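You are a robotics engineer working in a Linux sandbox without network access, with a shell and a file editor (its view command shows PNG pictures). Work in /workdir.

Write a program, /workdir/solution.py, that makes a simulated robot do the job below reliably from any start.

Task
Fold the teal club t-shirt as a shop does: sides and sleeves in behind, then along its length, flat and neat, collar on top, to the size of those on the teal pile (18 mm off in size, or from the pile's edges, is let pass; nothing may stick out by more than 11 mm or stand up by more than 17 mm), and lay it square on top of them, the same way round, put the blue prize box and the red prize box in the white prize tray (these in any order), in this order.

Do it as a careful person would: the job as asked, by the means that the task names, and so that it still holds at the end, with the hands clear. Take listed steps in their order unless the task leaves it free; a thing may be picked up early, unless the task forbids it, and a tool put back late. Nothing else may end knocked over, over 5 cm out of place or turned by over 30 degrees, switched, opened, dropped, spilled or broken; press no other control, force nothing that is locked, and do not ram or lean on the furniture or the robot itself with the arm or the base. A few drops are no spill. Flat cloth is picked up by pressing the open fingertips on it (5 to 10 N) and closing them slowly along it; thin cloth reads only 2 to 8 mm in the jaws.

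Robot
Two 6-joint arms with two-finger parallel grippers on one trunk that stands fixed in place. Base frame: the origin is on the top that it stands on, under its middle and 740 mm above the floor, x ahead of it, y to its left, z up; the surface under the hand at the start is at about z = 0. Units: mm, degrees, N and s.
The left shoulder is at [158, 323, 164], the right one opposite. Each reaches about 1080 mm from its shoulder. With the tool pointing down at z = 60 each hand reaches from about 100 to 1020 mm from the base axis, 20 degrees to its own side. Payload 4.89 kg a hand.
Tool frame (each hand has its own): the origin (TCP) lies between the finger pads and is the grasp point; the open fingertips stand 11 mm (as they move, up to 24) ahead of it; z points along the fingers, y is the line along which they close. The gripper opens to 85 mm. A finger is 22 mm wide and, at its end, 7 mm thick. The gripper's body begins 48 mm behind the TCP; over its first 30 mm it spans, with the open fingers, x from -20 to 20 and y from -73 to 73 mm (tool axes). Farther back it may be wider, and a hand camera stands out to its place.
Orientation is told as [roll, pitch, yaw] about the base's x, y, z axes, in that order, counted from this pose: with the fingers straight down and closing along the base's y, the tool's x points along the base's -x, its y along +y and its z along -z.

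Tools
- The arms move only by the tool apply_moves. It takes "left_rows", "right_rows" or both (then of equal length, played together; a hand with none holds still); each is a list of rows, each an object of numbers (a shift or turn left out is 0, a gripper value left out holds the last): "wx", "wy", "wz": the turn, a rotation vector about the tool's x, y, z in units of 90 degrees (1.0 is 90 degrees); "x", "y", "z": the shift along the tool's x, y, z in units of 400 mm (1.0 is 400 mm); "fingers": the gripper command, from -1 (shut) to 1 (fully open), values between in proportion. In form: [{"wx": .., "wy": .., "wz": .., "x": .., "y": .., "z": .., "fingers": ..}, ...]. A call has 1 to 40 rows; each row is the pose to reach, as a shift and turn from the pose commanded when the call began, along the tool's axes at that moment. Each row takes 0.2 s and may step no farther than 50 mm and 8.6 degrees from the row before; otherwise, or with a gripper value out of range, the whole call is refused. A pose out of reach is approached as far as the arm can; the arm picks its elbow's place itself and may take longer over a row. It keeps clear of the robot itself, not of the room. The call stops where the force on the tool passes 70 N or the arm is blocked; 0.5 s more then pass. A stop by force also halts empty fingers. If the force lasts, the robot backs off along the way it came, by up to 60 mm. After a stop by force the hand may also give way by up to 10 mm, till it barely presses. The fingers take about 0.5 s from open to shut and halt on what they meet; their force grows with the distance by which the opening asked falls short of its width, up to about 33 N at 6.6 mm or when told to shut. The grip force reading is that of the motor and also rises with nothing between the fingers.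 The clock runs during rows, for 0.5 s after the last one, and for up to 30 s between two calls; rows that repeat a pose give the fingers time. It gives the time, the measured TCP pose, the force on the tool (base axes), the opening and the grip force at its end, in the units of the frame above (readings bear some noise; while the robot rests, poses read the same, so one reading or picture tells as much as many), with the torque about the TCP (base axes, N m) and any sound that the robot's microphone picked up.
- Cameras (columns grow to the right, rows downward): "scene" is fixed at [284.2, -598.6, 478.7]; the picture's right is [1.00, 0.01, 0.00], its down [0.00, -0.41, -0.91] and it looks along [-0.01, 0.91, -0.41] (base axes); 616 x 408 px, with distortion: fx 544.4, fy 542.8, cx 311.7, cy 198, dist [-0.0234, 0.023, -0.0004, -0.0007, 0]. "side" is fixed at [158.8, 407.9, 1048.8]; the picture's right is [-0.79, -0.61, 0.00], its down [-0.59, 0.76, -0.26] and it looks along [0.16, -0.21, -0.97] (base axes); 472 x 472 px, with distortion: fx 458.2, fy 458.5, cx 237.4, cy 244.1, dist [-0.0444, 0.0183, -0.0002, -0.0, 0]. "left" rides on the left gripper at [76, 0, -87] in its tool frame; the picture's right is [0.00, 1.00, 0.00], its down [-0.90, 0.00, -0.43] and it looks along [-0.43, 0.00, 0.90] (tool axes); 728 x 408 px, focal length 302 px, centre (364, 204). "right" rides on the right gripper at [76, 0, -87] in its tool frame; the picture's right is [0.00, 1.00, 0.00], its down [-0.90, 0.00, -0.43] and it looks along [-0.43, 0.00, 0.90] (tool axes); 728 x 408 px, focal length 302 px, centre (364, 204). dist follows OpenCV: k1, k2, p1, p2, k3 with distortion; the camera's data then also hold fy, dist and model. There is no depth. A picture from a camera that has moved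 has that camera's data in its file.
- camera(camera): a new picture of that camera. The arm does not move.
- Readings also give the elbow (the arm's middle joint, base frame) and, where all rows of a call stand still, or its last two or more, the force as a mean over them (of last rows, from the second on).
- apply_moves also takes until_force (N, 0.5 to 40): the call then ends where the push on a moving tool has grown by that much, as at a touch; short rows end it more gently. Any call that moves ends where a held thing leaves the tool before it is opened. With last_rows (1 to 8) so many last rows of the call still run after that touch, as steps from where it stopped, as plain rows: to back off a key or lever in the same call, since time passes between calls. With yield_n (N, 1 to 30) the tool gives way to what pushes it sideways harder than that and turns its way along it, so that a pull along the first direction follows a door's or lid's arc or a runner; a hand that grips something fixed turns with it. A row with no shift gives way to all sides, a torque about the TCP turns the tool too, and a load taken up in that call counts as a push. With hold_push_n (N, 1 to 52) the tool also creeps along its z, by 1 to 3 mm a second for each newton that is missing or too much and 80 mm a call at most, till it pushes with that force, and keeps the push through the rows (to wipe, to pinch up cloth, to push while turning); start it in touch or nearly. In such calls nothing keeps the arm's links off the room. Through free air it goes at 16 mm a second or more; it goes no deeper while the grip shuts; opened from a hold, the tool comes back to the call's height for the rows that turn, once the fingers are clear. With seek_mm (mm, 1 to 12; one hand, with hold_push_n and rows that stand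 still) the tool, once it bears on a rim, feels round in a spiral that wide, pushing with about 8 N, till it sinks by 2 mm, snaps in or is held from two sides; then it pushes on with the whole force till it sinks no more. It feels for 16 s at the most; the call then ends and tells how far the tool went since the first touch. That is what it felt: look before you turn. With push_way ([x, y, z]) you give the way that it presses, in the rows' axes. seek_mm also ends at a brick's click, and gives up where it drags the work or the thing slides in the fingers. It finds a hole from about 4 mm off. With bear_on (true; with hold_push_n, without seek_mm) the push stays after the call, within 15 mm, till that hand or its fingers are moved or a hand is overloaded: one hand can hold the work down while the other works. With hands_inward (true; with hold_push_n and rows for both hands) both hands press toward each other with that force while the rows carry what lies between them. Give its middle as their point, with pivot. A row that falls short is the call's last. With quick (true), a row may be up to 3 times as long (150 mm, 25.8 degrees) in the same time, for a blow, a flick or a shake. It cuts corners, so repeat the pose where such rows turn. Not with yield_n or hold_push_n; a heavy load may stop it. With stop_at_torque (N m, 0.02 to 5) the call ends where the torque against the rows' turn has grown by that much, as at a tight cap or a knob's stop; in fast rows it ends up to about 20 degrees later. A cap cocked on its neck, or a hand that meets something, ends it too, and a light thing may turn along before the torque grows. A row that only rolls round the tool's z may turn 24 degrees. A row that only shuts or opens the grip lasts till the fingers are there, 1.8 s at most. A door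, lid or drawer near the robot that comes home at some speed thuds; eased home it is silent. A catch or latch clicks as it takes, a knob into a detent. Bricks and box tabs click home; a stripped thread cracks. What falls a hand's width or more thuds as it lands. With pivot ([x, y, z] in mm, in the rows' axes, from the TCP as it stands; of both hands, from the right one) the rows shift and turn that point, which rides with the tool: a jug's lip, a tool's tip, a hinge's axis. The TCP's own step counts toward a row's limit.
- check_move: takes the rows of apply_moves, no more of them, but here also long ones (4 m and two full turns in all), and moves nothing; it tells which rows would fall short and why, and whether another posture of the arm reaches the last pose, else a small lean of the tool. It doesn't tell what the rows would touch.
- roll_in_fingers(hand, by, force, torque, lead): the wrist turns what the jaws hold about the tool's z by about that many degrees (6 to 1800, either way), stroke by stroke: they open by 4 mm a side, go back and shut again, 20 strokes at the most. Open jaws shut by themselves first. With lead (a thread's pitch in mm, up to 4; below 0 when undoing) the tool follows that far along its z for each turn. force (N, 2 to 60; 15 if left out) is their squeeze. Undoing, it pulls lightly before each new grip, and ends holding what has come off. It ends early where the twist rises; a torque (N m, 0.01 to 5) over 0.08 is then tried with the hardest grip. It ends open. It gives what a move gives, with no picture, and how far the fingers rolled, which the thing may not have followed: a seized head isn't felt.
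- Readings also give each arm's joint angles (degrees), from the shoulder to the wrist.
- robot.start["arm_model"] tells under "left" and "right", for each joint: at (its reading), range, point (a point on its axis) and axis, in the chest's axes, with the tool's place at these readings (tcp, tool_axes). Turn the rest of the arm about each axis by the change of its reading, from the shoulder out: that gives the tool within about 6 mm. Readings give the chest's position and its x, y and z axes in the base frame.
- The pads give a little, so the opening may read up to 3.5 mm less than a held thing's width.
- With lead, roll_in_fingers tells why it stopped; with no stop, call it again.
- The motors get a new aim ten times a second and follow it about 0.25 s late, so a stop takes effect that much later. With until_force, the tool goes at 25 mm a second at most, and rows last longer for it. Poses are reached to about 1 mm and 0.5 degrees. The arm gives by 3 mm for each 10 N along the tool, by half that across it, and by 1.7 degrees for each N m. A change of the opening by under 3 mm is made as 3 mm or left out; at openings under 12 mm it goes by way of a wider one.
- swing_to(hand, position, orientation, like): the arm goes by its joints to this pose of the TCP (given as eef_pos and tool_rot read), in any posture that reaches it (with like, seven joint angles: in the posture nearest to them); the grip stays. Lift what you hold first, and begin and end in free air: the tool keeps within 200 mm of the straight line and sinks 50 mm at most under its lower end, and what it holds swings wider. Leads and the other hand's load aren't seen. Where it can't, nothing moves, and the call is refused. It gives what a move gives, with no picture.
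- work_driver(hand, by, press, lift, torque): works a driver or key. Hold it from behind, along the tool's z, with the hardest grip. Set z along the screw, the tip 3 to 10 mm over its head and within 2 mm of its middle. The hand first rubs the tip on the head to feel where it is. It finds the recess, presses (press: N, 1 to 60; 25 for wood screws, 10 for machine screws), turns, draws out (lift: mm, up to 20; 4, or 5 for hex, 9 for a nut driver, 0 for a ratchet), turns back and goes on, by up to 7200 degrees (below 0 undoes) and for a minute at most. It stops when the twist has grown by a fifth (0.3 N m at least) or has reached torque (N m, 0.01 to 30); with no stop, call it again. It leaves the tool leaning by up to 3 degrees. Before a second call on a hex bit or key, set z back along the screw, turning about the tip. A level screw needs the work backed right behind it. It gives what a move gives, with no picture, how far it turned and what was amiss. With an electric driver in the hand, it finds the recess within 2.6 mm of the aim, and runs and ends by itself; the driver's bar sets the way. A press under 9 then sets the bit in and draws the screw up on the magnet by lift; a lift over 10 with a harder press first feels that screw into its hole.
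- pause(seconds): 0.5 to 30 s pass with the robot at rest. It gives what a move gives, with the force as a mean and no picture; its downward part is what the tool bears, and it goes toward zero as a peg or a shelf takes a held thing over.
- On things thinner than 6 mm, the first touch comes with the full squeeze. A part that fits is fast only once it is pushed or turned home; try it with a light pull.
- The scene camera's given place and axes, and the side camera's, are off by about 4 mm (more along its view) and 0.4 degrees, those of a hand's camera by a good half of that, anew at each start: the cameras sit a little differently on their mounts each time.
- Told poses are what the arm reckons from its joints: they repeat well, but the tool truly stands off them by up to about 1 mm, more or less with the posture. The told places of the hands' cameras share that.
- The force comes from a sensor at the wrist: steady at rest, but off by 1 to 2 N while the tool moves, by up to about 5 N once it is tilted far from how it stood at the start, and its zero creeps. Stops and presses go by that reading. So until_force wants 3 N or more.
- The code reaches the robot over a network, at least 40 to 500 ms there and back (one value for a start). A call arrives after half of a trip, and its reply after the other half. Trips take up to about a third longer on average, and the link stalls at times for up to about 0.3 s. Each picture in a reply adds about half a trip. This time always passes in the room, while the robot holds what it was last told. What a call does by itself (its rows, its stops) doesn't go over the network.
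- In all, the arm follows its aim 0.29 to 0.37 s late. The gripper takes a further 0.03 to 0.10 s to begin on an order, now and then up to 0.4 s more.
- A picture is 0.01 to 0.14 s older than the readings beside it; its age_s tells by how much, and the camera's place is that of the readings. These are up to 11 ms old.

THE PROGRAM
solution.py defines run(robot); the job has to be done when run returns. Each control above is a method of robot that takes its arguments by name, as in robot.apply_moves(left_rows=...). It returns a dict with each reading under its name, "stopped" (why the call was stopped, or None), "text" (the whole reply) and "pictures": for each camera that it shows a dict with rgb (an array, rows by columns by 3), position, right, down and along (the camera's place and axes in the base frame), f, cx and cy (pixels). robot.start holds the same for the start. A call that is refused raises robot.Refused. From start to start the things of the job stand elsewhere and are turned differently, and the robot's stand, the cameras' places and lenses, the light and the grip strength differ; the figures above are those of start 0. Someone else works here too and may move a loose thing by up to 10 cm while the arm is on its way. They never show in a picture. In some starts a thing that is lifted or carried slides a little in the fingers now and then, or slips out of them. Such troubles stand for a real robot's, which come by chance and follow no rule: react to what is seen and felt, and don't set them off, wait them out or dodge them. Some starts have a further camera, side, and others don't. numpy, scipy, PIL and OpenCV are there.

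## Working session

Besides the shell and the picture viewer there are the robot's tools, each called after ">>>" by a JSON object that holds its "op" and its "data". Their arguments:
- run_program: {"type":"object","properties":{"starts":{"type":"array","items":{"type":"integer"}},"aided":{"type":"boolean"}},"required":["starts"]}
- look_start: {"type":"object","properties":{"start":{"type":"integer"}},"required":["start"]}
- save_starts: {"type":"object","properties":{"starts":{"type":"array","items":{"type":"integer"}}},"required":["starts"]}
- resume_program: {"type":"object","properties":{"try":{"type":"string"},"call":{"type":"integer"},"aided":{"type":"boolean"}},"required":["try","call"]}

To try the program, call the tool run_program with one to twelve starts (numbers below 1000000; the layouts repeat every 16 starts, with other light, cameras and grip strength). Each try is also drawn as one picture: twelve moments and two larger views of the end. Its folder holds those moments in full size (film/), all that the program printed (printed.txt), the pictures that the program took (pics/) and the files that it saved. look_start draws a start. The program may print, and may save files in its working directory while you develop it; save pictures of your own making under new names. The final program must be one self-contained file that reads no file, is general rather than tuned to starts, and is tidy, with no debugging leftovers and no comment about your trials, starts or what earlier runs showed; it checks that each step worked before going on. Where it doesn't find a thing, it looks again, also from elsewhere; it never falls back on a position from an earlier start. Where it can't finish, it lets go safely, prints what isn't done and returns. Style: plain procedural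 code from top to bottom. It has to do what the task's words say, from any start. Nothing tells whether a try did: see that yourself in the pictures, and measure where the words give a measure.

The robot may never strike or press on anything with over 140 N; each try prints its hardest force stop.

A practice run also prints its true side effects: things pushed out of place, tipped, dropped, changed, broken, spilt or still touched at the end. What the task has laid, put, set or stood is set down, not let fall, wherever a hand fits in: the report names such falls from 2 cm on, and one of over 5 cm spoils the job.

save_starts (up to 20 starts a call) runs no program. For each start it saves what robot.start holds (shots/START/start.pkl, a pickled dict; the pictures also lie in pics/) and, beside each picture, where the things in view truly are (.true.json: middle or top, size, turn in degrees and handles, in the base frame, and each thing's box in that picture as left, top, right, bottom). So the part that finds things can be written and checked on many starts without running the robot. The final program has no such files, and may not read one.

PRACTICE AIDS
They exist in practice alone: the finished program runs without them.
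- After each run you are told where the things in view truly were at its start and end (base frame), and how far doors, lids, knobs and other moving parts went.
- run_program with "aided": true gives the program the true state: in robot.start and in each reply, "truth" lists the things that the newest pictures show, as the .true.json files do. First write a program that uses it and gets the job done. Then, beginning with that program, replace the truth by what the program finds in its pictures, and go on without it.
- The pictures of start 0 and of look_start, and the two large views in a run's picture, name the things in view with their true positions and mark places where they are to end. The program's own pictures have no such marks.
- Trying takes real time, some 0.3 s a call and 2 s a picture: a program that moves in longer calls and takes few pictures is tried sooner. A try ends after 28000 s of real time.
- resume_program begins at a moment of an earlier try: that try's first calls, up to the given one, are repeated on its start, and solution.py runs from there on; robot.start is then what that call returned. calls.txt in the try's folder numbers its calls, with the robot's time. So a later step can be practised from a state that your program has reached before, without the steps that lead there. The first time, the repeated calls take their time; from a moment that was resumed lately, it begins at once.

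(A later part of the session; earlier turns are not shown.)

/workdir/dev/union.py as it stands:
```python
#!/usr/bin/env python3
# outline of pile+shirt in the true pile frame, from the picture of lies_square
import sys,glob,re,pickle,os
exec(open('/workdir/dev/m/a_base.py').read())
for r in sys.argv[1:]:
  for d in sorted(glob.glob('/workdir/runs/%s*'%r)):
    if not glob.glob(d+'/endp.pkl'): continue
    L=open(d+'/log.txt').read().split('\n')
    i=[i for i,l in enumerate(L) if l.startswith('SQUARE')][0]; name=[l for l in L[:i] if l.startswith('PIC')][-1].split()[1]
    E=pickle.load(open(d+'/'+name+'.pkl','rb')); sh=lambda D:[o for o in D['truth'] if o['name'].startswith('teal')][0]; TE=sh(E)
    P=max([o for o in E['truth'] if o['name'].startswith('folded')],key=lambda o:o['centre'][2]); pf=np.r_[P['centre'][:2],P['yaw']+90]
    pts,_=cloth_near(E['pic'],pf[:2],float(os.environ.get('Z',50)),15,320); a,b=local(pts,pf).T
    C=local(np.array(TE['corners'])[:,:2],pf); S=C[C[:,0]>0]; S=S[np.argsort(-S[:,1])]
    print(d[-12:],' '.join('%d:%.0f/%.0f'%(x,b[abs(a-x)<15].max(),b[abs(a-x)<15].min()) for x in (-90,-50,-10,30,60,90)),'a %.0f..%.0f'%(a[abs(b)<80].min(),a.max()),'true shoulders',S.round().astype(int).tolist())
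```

```bash
cd /workdir; for d in runs/037*; do echo "${d: -3} $(grep -E '^(PINCH|TIGHT0|HEMW)' $d/log.txt | tr '\n' ' ' | sed 's/PINCH/P/g; s/TIGHT0/T/g')"; done; python3 dev/union.py 037; for d in runs/037*; do echo "${d: -3} $(grep -h PACKET $d/log.txt | sed 's/.*\]//' | awk '{printf "%.0f x %.0f | ", $1,$2}') $(grep -h ^SCOOP $d/log.txt) $(grep -h ^VARIANT $d/log.txt)"; grep -h ^HANG $d/log.txt; done;  END=endp N="e1p" C=3 python3 dev/endv.py 037 >/dev/null
```

```text
212 T [3.5] 7.3 P 24 True [3.5] 7.3 T [3.5] 39.3 P 24 True [3.5] 39.3 T [2.9] 6.7 P 24 True [2.9] 6.7 HEMW 195.71007379050997 T [4.3] 10.7 P 24 True [4.3] 10.7 T [8.1] 24.5 
213 T [4.4] 5.2 P 24 True [3.6] 17.3 T [4.8] 5.6 P 24 True [3.6] 27.5 T [3.6] 5.3 P 24 True [2.9] 22.4 HEMW 195.94830020329812 T [4.] 27.9 P 24 True [4.] 27.9 T [6.8] 24.0 
214 T [3.7] 3.2 P 24 True [2.] 20.4 T [4.1] 24.4 P 24 True [4.1] 24.4 T [3.1] 6.9 P 24 True [3.1] 6.9 HEMW 202.09162701157658 T [4.4] 24.6 P 24 True [4.4] 24.6 T [8.5] 15.6 
215 T [2.6] 4.9 P 24 True [1.9] 25.6 T [4.5] 11.5 P 24 True [4.5] 11.5 T [2.6] 7.1 P 24 True [2.6] 7.1 HEMW 204.06666402633493 T [4.5] 9.1 P 24 True [4.5] 9.1 T [7.7] 17.5 
216 T [1.6] 33.5 P 24 True [1.6] 33.5 T [3.6] 33.2 P 24 True [3.6] 33.2 T [2.9] 7.8 P 24 True [2.9] 7.8 HEMW 202.87941901567305 T [3.6] 33.2 P 24 True [3.6] 33.2 T [6.8] 18.5 
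217 T [2.6] 10.8 P 24 True [2.6] 10.8 P 24 False [24.4] 0.1 P 22 False [22.4] 0.1 T [4.] 9.2 P 26 True [4.] 9.2 T [2.6] 3.8 P 24 True [2.] 25.5 HEMW 207.0249718027876 T [4.3] 13.9 P 24 True [4.3] 13.9 T [7.6] 31.2 
218 T [2.9] 8.3 P 24 True [2.9] 8.3 P 24 False [23.9] 0.0 T [4.4] 11.8 P 22 True [4.4] 11.8 T [3.6] 5.1 P 24 True [2.3] 35.1 HEMW 180.9762093346386 T [4.4] 10.2 P 24 True [4.4] 10.2 T [8.8] 42.8 
219 T [4.] 4.4 P 24 True [2.1] 30.8 T [4.] 9.1 P 24 True [4.] 9.1 T [3.2] 5.5 P 24 True [2.5] 30.8 HEMW 193.56227485475534 T [4.8] 8.3 P 24 True [4.8] 8.3 T [7.6] 18.0 
220 T [2.8] 4.2 P 24 True [2.4] 41.7 T [3.5] 42.0 P 24 True [3.5] 42.0 T [3.1] 12.6 P 24 True [3.1] 12.6 HEMW 195.98455486777607 P 24 False [24.5] 0.0 T [4.5] 8.9 P 22 True [4.5] 8.9 T [8.4] 32.6 
221 T [4.] 4.4 P 24 True [3.7] 13.2 T [4.] 23.1 P 24 True [4.] 23.1 T [3.1] 4.5 P 24 True [1.9] 12.1 HEMW 205.10719027288948 T [4.] 22.9 P 24 True [4.] 22.9 T [7.8] 19.9 
222 T [3.7] 11.8 P 24 True [3.7] 11.8 T [4.4] 10.4 P 24 True [4.4] 10.4 T [3.2] 9.5 P 24 True [3.2] 9.5 HEMW 192.03507505721728 T [3.7] 39.2 P 24 True [3.7] 39.2 T [6.4] 28.1 
225 T [4.7] 3.7 P 24 True [3.2] 22.7 T [5.] 4.9 P 24 True [4.3] 17.3 T [3.6] 7.2 P 24 True [3.6] 7.2 HEMW 187.04513209909254 T [4.] 22.8 P 24 True [4.] 22.8 T [7.9] 19.2 
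037_start212 -90:103/-106 -50:104/-107 -10:105/-109 30:107/-109 60:108/-109 90:105/-107 a -130..125 true shoulders [[111, 104], [111, -103]]
037_start213 -90:97/-106 -50:97/-112 -10:99/-116 30:101/-118 60:98/-118 90:97/-117 a -135..126 true shoulders [[106, 87], [94, -117]]
037_start214 -90:105/-103 -50:105/-105 -10:108/-106 30:108/-106 60:107/-105 90:109/-105 a -126..130 true shoulders [[104, 112], [111, -97]]
037_start215 -90:92/-99 -50:95/-111 -10:97/-117 30:101/-120 60:102/-120 90:101/-118 a -130..119 true shoulders [[113, 72], [93, -107]]
037_start216 -90:99/-102 -50:98/-106 -10:98/-111 30:97/-113 60:97/-114 90:97/-113 a -135..131 true shoulders [[112, 100], [107, -115]]
037_start217 -90:103/-100 -50:103/-103 -10:104/-105 30:108/-107 60:109/-109 90:108/-109 a -127..126 true shoulders [[115, 99], [107, -105]]
037_start218 -90:95/-102 -50:94/-106 -10:96/-112 30:96/-114 60:97/-117 90:97/-117 a -122..127 true shoulders [[119, 87], [103, -121]]
037_start219 -90:104/-104 -50:104/-108 -10:105/-110 30:107/-111 60:109/-111 90:109/-112 a -123..135 true shoulders [[110, 98], [111, -110]]
037_start220 -90:98/-107 -50:105/-110 -10:112/-111 30:114/-115 60:113/-115 90:108/-114 a -125..126 true shoulders [[104, 91], [108, -112]]
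037_start221 -90:103/-102 -50:105/-105 -10:110/-106 30:114/-107 60:116/-107 90:115/-105 a -126..128 true shoulders [[104, 113], [105, -101]]
037_start222 -90:104/-101 -50:103/-106 -10:101/-108 30:98/-110 60:97/-115 90:97/-115 a -132..132 true shoulders [[121, 92], [93, -120]]
037_start225 -90:104/-106 -50:104/-110 -10:104/-112 30:106/-113 60:106/-113 90:105/-111 a -128..126 true shoulders [[102, 106], [102, -107]]
212 225 x 200 | 239 x 203 |  SCOOP [6.1 7.2] VARIANT {-1: (8, 6, 12), 1: (3, 14, 16)} lean kept
HANG0 [[-22, 82, 94], [-13, -50, 100], [-3, 50, 184], [9, -42, 164], [13, -6, 82]] [[-53, 90, 106], [-63, -61, 116], [18, -101, 186], [20, 96, 272]]
HANG1 [[-23, 56, 94], [-2, -33, 102], [-16, 37, 185], [22, -36, 166], [38, -1, 85]] [[-66, 68, 115], [-8, -94, 306], [15, -93, 282], [19, 94, 279]]
213 228 x 205 | 240 x 205 |  SCOOP [6.5 7.6] VARIANT {-1: (8, 6, 12), 1: (3, 14, 16)} lean undone
HANG0 [[-21, 54, 94], [-7, -42, 104], [-4, 51, 193], [10, -49, 175], [9, -9, 90]] [[-53, 94, 110], [-53, -72, 112], [10, -100, 271], [22, 90, 265]]
HANG1 [[-24, 29, 95], [0, -21, 107], [-11, 40, 193], [17, -42, 176], [39, -4, 91]] [[-61, -45, 117], [7, -102, 300], [22, 88, 260], [-45, 77, 104]]
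HANG2 [[-17, 51, 93], [-2, -43, 104], [-5, 50, 192], [13, -48, 174], [15, -11, 90]] [[-48, 91, 108], [-57, -71, 115], [11, -100, 272], [24, 89, 265]]
214 230 x 199 | 241 x 199 |  SCOOP [6.5 6.8] VARIANT {-1: (8, 6, 12), 1: (-4, 14, 16)} lean kept
HANG0 [[-19, 70, 101], [-10, -44, 92], [-1, 56, 167], [10, -30, 171], [9, 6, 84]] [[-68, 75, 114], [-51, -66, 105], [16, -95, 202], [1, 115, 119]]
HANG1 [[-22, 51, 101], [1, -30, 93], [-8, 49, 165], [22, -29, 172], [21, 4, 84]] [[-70, 65, 113], [-8, -93, 295], [44, -42, 85], [1, 111, 105]]
215 209 x 194 | 225 x 191 |  SCOOP [7.7 7. ] VARIANT {-1: (8, 6, 12), 1: (-4, 14, 16)} lean undone
HANG0 [[-11, 56, 89], [-12, -46, 93], [1, 58, 198], [15, -44, 185], [7, 2, 100]] [[-61, 73, 110], [-69, -60, 108], [12, -86, 267], [8, 92, 250]]
HANG1 [[-8, 39, 92], [-9, -38, 96], [4, 59, 202], [21, -41, 187], [23, 2, 99]] [[-68, -41, 110], [8, -89, 299], [8, 88, 248], [-24, 96, 131]]
HANG2 [[-12, 59, 91], [-12, -51, 92], [2, 54, 195], [15, -39, 184], [10, 2, 101]] [[-60, 76, 111], [-66, -66, 108], [14, -87, 268], [9, 93, 252]]
216 245 x 199 | 252 x 200 | 253 x 201 |  SCOOP [6.5 6.8] VARIANT {-1: (8, 6, 12), 1: (3, 14, 16)} lean kept
HANG0 [[-12, 53, 98], [-10, -58, 112], [-2, 52, 157], [16, -48, 165], [15, 1, 73]] [[-54, 64, 115], [-36, -83, 234], [18, -90, 286], [15, 97, 162]]
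HANG1 [[-25, 34, 101], [4, -45, 114], [-9, 42, 159], [24, -39, 166], [-9, -7, 77]] [[-59, 59, 117], [-27, -83, 252], [18, -87, 283], [14, 93, 274]]
217 227 x 202 | 237 x 202 |  SCOOP [5.9 6.9] VARIANT {-1: (8, 6, 12), 1: (3, 14, 16)} lean undone
HANG0 [[-17, 38, 95], [-19, -49, 101], [-4, 48, 173], [15, -47, 164], [18, -3, 83]] [[-50, 82, 106], [-51, -59, 111], [18, -101, 133], [18, 98, 142]]
HANG1 [[-34, 13, 101], [-11, -38, 104], [-16, 37, 172], [26, -42, 166], [41, 0, 87]] [[-53, 61, 105], [-10, -91, 295], [15, -92, 293], [11, 98, 288]]
HANG2 [[-17, 36, 94], [-18, -51, 101], [-7, 42, 168], [16, -47, 163], [22, -5, 83]] [[-49, 80, 104], [-50, -61, 111], [17, -102, 134], [21, 97, 141]]
218 226 x 196 | 236 x 194 |  SCOOP [6.  6.5] VARIANT {-1: (8, 6, 12), 1: (-4, 14, 16)} lean kept
HANG0 [[-8, 49, 95], [-14, -38, 96], [1, 43, 153], [9, -52, 165], [17, -18, 83]] [[-59, 78, 110], [2, -118, 108], [14, -117, 116], [12, 92, 279]]
HANG1 [[-17, 29, 98], [-5, -34, 101], [-6, 43, 156], [13, -47, 166], [26, -13, 86]] [[-65, 66, 110], [-14, -108, 107], [15, -92, 185], [7, 97, 307]]
219 226 x 201 | 237 x 200 |  SCOOP [7.6 6.1] VARIANT {-1: (8, 6, 12), 1: (-4, 14, 16)} lean undone
HANG0 [[-10, 75, 94], [-8, -54, 89], [-1, 47, 162], [17, -42, 179], [14, 0, 85]] [[-51, 87, 107], [-51, -63, 104], [16, -99, 205], [16, 109, 118]]
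HANG1 [[-12, 52, 94], [-4, -36, 92], [-9, 41, 164], [23, -35, 180], [9, 1, 88]] [[-49, 76, 105], [-8, -93, 295], [16, -94, 278], [19, 93, 262]]
HANG2 [[-8, 77, 94], [-8, -55, 89], [-2, 47, 161], [15, -41, 177], [13, 1, 85]] [[-51, 88, 107], [-52, -64, 104], [13, -101, 218], [16, 110, 119]]
220 227 x 205 | 247 x 204 |  SCOOP [7.7 5.9] VARIANT {-1: (8, 6, 12), 1: (3, 14, 16)} lean kept
HANG0 [[-10, 70, 100], [-16, -42, 90], [-1, 43, 170], [18, -51, 169], [15, -6, 84]] [[-57, 100, 121], [-3, -111, 99], [10, -108, 121], [8, 98, 165]]
HANG1 [[-25, 41, 102], [-12, -24, 95], [-10, 28, 174], [15, -42, 170], [44, 5, 88]] [[-66, 80, 122], [-5, -99, 288], [9, -96, 255], [10, 93, 300]]
221 220 x 201 | 231 x 204 |  SCOOP [7.1 7.8] VARIANT {-1: (8, 6, 12), 1: (3, 14, 16)} lean undone
HANG0 [[-18, 72, 92], [-5, -44, 98], [0, 50, 193], [13, -49, 177], [18, -4, 90]] [[-25, -90, 278], [15, -99, 242], [23, 93, 266], [-47, 99, 108]]
HANG1 [[-24, 51, 91], [2, -28, 102], [-11, 39, 195], [14, -41, 178], [45, -1, 96]] [[-57, 75, 107], [-20, -91, 301], [14, -94, 286], [16, 98, 297]]
HANG2 [[-18, 74, 92], [-8, -43, 97], [-3, 48, 192], [10, -47, 175], [16, -1, 90]] [[-64, -50, 107], [14, -97, 241], [22, 93, 267], [-46, 102, 108]]
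222 237 x 200 | 245 x 199 |  SCOOP [4.8 8.5] VARIANT {-1: (8, 6, 12), 1: (-4, 14, 16)} lean kept
HANG0 [[-5, 44, 97], [-4, -37, 114], [0, 47, 184], [17, -29, 146], [5, -13, 78]] [[-55, 72, 111], [-35, -97, 105], [18, -94, 301], [22, 95, 285]]
HANG1 [[0, 25, 101], [1, -22, 120], [-8, 42, 186], [24, -30, 148], [22, -12, 75]] [[-60, -49, 128], [17, -93, 295], [20, 95, 282], [-26, 84, 248]]
225 217 x 207 | 225 x 207 |  SCOOP [7.6 7.6] VARIANT {-1: (8, 6, 12), 1: (3, 14, 16)} lean undone
HANG0 [[-6, 20, 97], [-11, -66, 100], [-5, 42, 197], [12, -48, 185], [12, -2, 98]] [[-13, 107, 119], [-49, -67, 108], [18, -107, 175], [15, 95, 250]]
HANG1 [[-2, 6, 102], [-4, -44, 101], [-14, 36, 199], [23, -42, 187], [37, 1, 101]] [[-63, 47, 106], [-5, -106, 318], [14, -100, 268], [7, 99, 298]]
HANG2 [[-1, 23, 97], [-10, -67, 99], [-4, 41, 195], [13, -47, 185], [14, 0, 99]] [[-9, 110, 119], [-16, -99, 269], [19, -107, 163], [15, 96, 251]]
```

View /workdir/v/t.png

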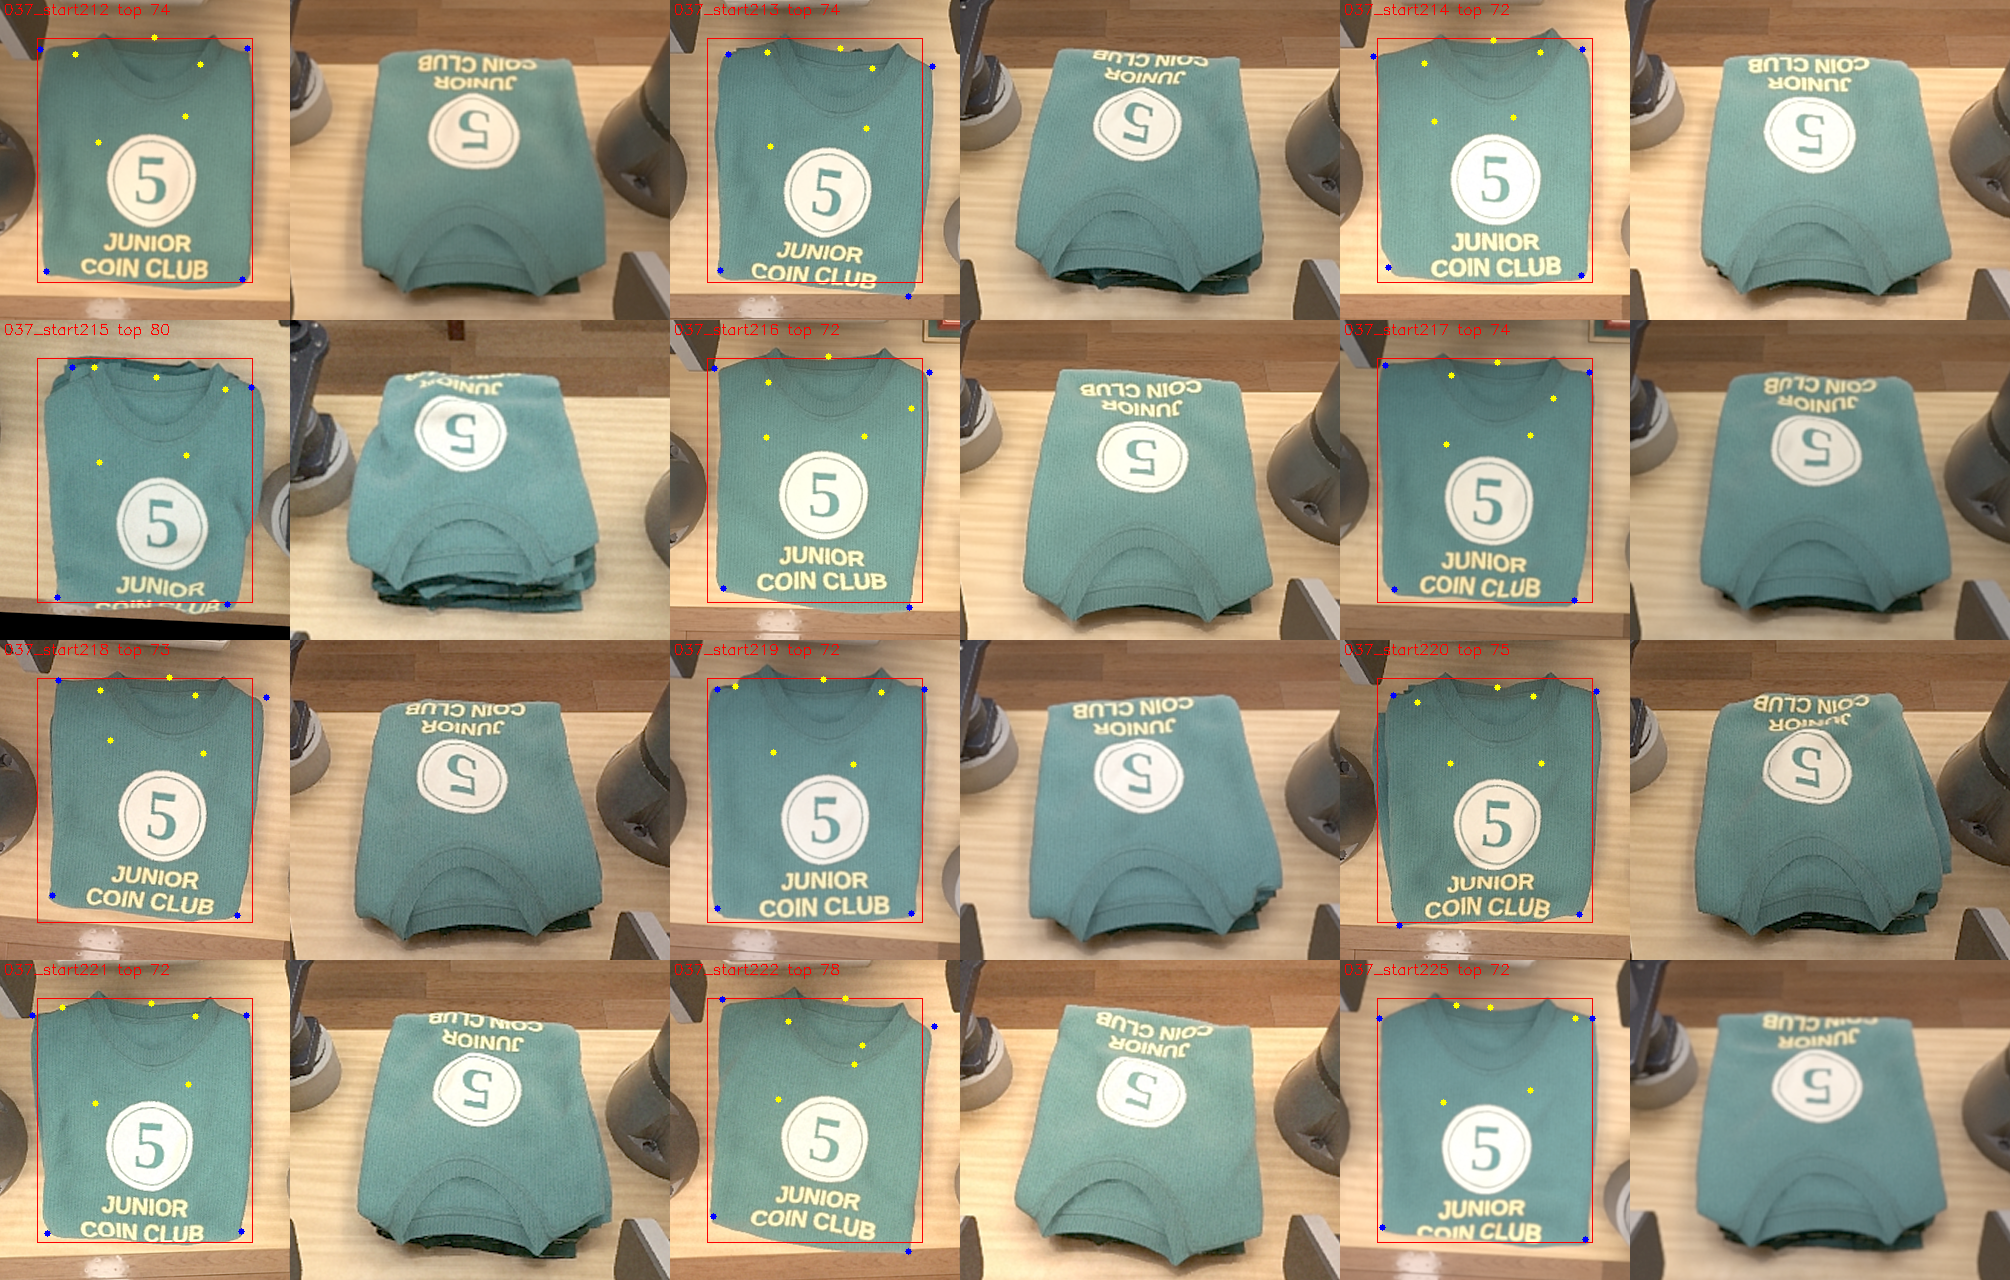

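```bash
cd /workdir; python3 dev/strips.py 037; for s in 215 216; do echo == $s; grep -E 'STOP|FAIL|SHAPE|PACKET|SCOOP|STRIP|PINCH|TOP' runs/037_start$s/log.txt | cut -c1-250; done
```

```text
== 215
PINCH 24 True [1.9] 25.6
SHAPE [ 1.424e+02  6.541e+02 -2.000e-01] 15:179/-100 60:180/-101 120:180/-105 180:180/-108 240:180/-128 300:234/-231 360:272/-226 420:205/-163 450:155/-121 a -2..490
PINCH 24 True [4.5] 11.5
SHAPE [ 1.414e+02  6.550e+02 -6.000e-01] 15:179/-100 60:179/-100 120:180/-103 180:180/-105 240:181/-105 300:236/-103 360:271/-103 420:203/-105 450:154/-108 a -3..489
PINCH 24 True [2.6] 7.1
SHAPE [135.2 661.3  -1.1] 15:92/-101 60:91/-99 120:86/-103 180:106/-106 240:170/-105 300:234/-103 360:217/-104 420:156/-104 450:115/-106 a -1..487
PINCH 24 True [4.5] 9.1
SHAPE [133.8 660.3  -1. ] 15:91/-100 60:92/-98 120:89/-103 180:87/-107 240:84/-107 300:77/-105 360:90/-104 420:95/-104 450:98/-104 a 0..485
STRIP 15:91/-100 60:92/-98 120:89/-103 180:87/-107 240:84/-107 300:77/-105 360:90/-104 420:95/-104 450:98/-104 a 0..485
SHAPE [140.1 671.5  -2.6] 300:80/-104 360:91/-106 420:98/-104 450:100/-105 a 265..485
PACKET [411.66070156 644.56811919   1.93204762] 209.2229751295484 193.5148286377792
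PACKET [575.32301871 299.73046402 125.51940318] 224.96789122993198 190.70678101566367
SCOOP [7.7 7. ]
TOP released (86.0, [18.0, 170.0, 56.0])
[174] t=335.1 real=2742 r q=[260.2, 261.2, 28.4, 91.2, 0.0, 0.0] F=[-0.4, -0.6, 0.1] w=50.6 g=33.8 STOP stopped in row 17 (right hand): the force on the tool changed by as much as was asked; the commanded pose now lies on th 
[198] t=379.7 real=2804 r q=[263.4, 181.6, 28.2, 90.8, 0.1, 0.1] F=[0.1, -0.8, 0.9] w=49.9 g=33.8 STOP stopped in row 17 (right hand): the force on the tool changed by as much as was asked; the commanded pose now lies on th 
== 216
PINCH 24 True [1.6] 33.5
SHAPE [178.9 644.1  -1.1] 15:179/-110 60:179/-109 120:180/-111 180:181/-114 240:181/-125 300:236/-227 360:273/-224 420:213/-166 450:158/-125 a -3..492
PINCH 24 True [3.6] 33.2
SHAPE [177.7 644.9  -1.6] 15:179/-106 60:179/-108 120:180/-108 180:180/-108 240:181/-104 300:237/-102 360:273/-103 420:207/-101 450:156/-105 a -3..490
PINCH 24 True [2.9] 7.8
SHAPE [174.  645.9  -1.4] 15:83/-106 60:86/-108 120:88/-107 180:95/-108 240:159/-105 300:230/-103 360:211/-102 420:157/-100 450:118/-104 a -1..486
PINCH 24 True [3.6] 33.2
SHAPE [173.  645.3  -1.7] 15:82/-105 60:87/-108 120:91/-108 180:94/-108 240:98/-105 300:100/-102 360:100/-103 420:101/-101 450:102/-104 a -1..486
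STRIP 15:82/-105 60:87/-108 120:91/-108 180:94/-108 240:98/-105 300:100/-102 360:100/-103 420:101/-101 450:102/-104 a -1..486
SHAPE [202.9 668.9  -5.3] 240:94/-45 300:99/-102 360:100/-104 420:103/-101 450:102/-105 a 235..485
PACKET [438.62939183 643.19430378  -3.61730025] 245.24317923813555 198.9213654255181
PACKET [597.9113997  324.20029578 133.6976054 ] 252.38921252589958 200.41575738718146
TOP released (60.0, [530.0, 398.0, 13.0])
PACKET [600.17609274 320.68118642 131.72551208] 252.60729217885378 200.61196350670693
SCOOP [6.5 6.8]
TOP released (81.0, [72.0, 208.0, 55.0])
[167] t=358.3 real=2847 r q=[343.1, 119.8, 84.3, 28.5, 0.0, 0.0] F=[-0.7, -0.2, -0.1] w=0.0 g=26.9 STOP stopped in row 5 (right hand): the held thing left the tool; the commanded pose is now the measured one 
[175] t=372.6 real=2861 r q=[349.8, 89.3, 45.8, 14.9, -0.3, 0.2] F=[0.0, -0.7, -0.5] w=78.0 g=0.1 STOP stopped in row 7 (right hand): the force on the tool changed by as much as was asked; the commanded pose now lies on the 
[183] t=386.7 real=2875 r q=[350.6, 89.0, 42.2, 15.0, -0.3, 0.6] F=[0.3, -0.8, 2.1] w=78.0 g=0.4 STOP stopped in row 7 (right hand): the force on the tool changed by as much as was asked; the commanded pose now lies on the 
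[195] t=412.7 real=2912 r q=[308.9, 267.4, 28.3, 91.0, 0.2, 0.1] F=[-0.5, -0.2, 0.2] w=50.4 g=34.0 STOP stopped in row 16 (right hand): the force on the tool changed by as much as was asked; the commanded pose now lies on th 
[207] t=441.3 real=2943 r q=[310.4, 189.6, 28.3, 90.7, 0.1, 0.0] F=[-1.1, -0.1, 1.0] w=49.9 g=33.2 STOP stopped in row 17 (right hand): the force on the tool changed by as much as was asked; the commanded pose now lies on th 
```

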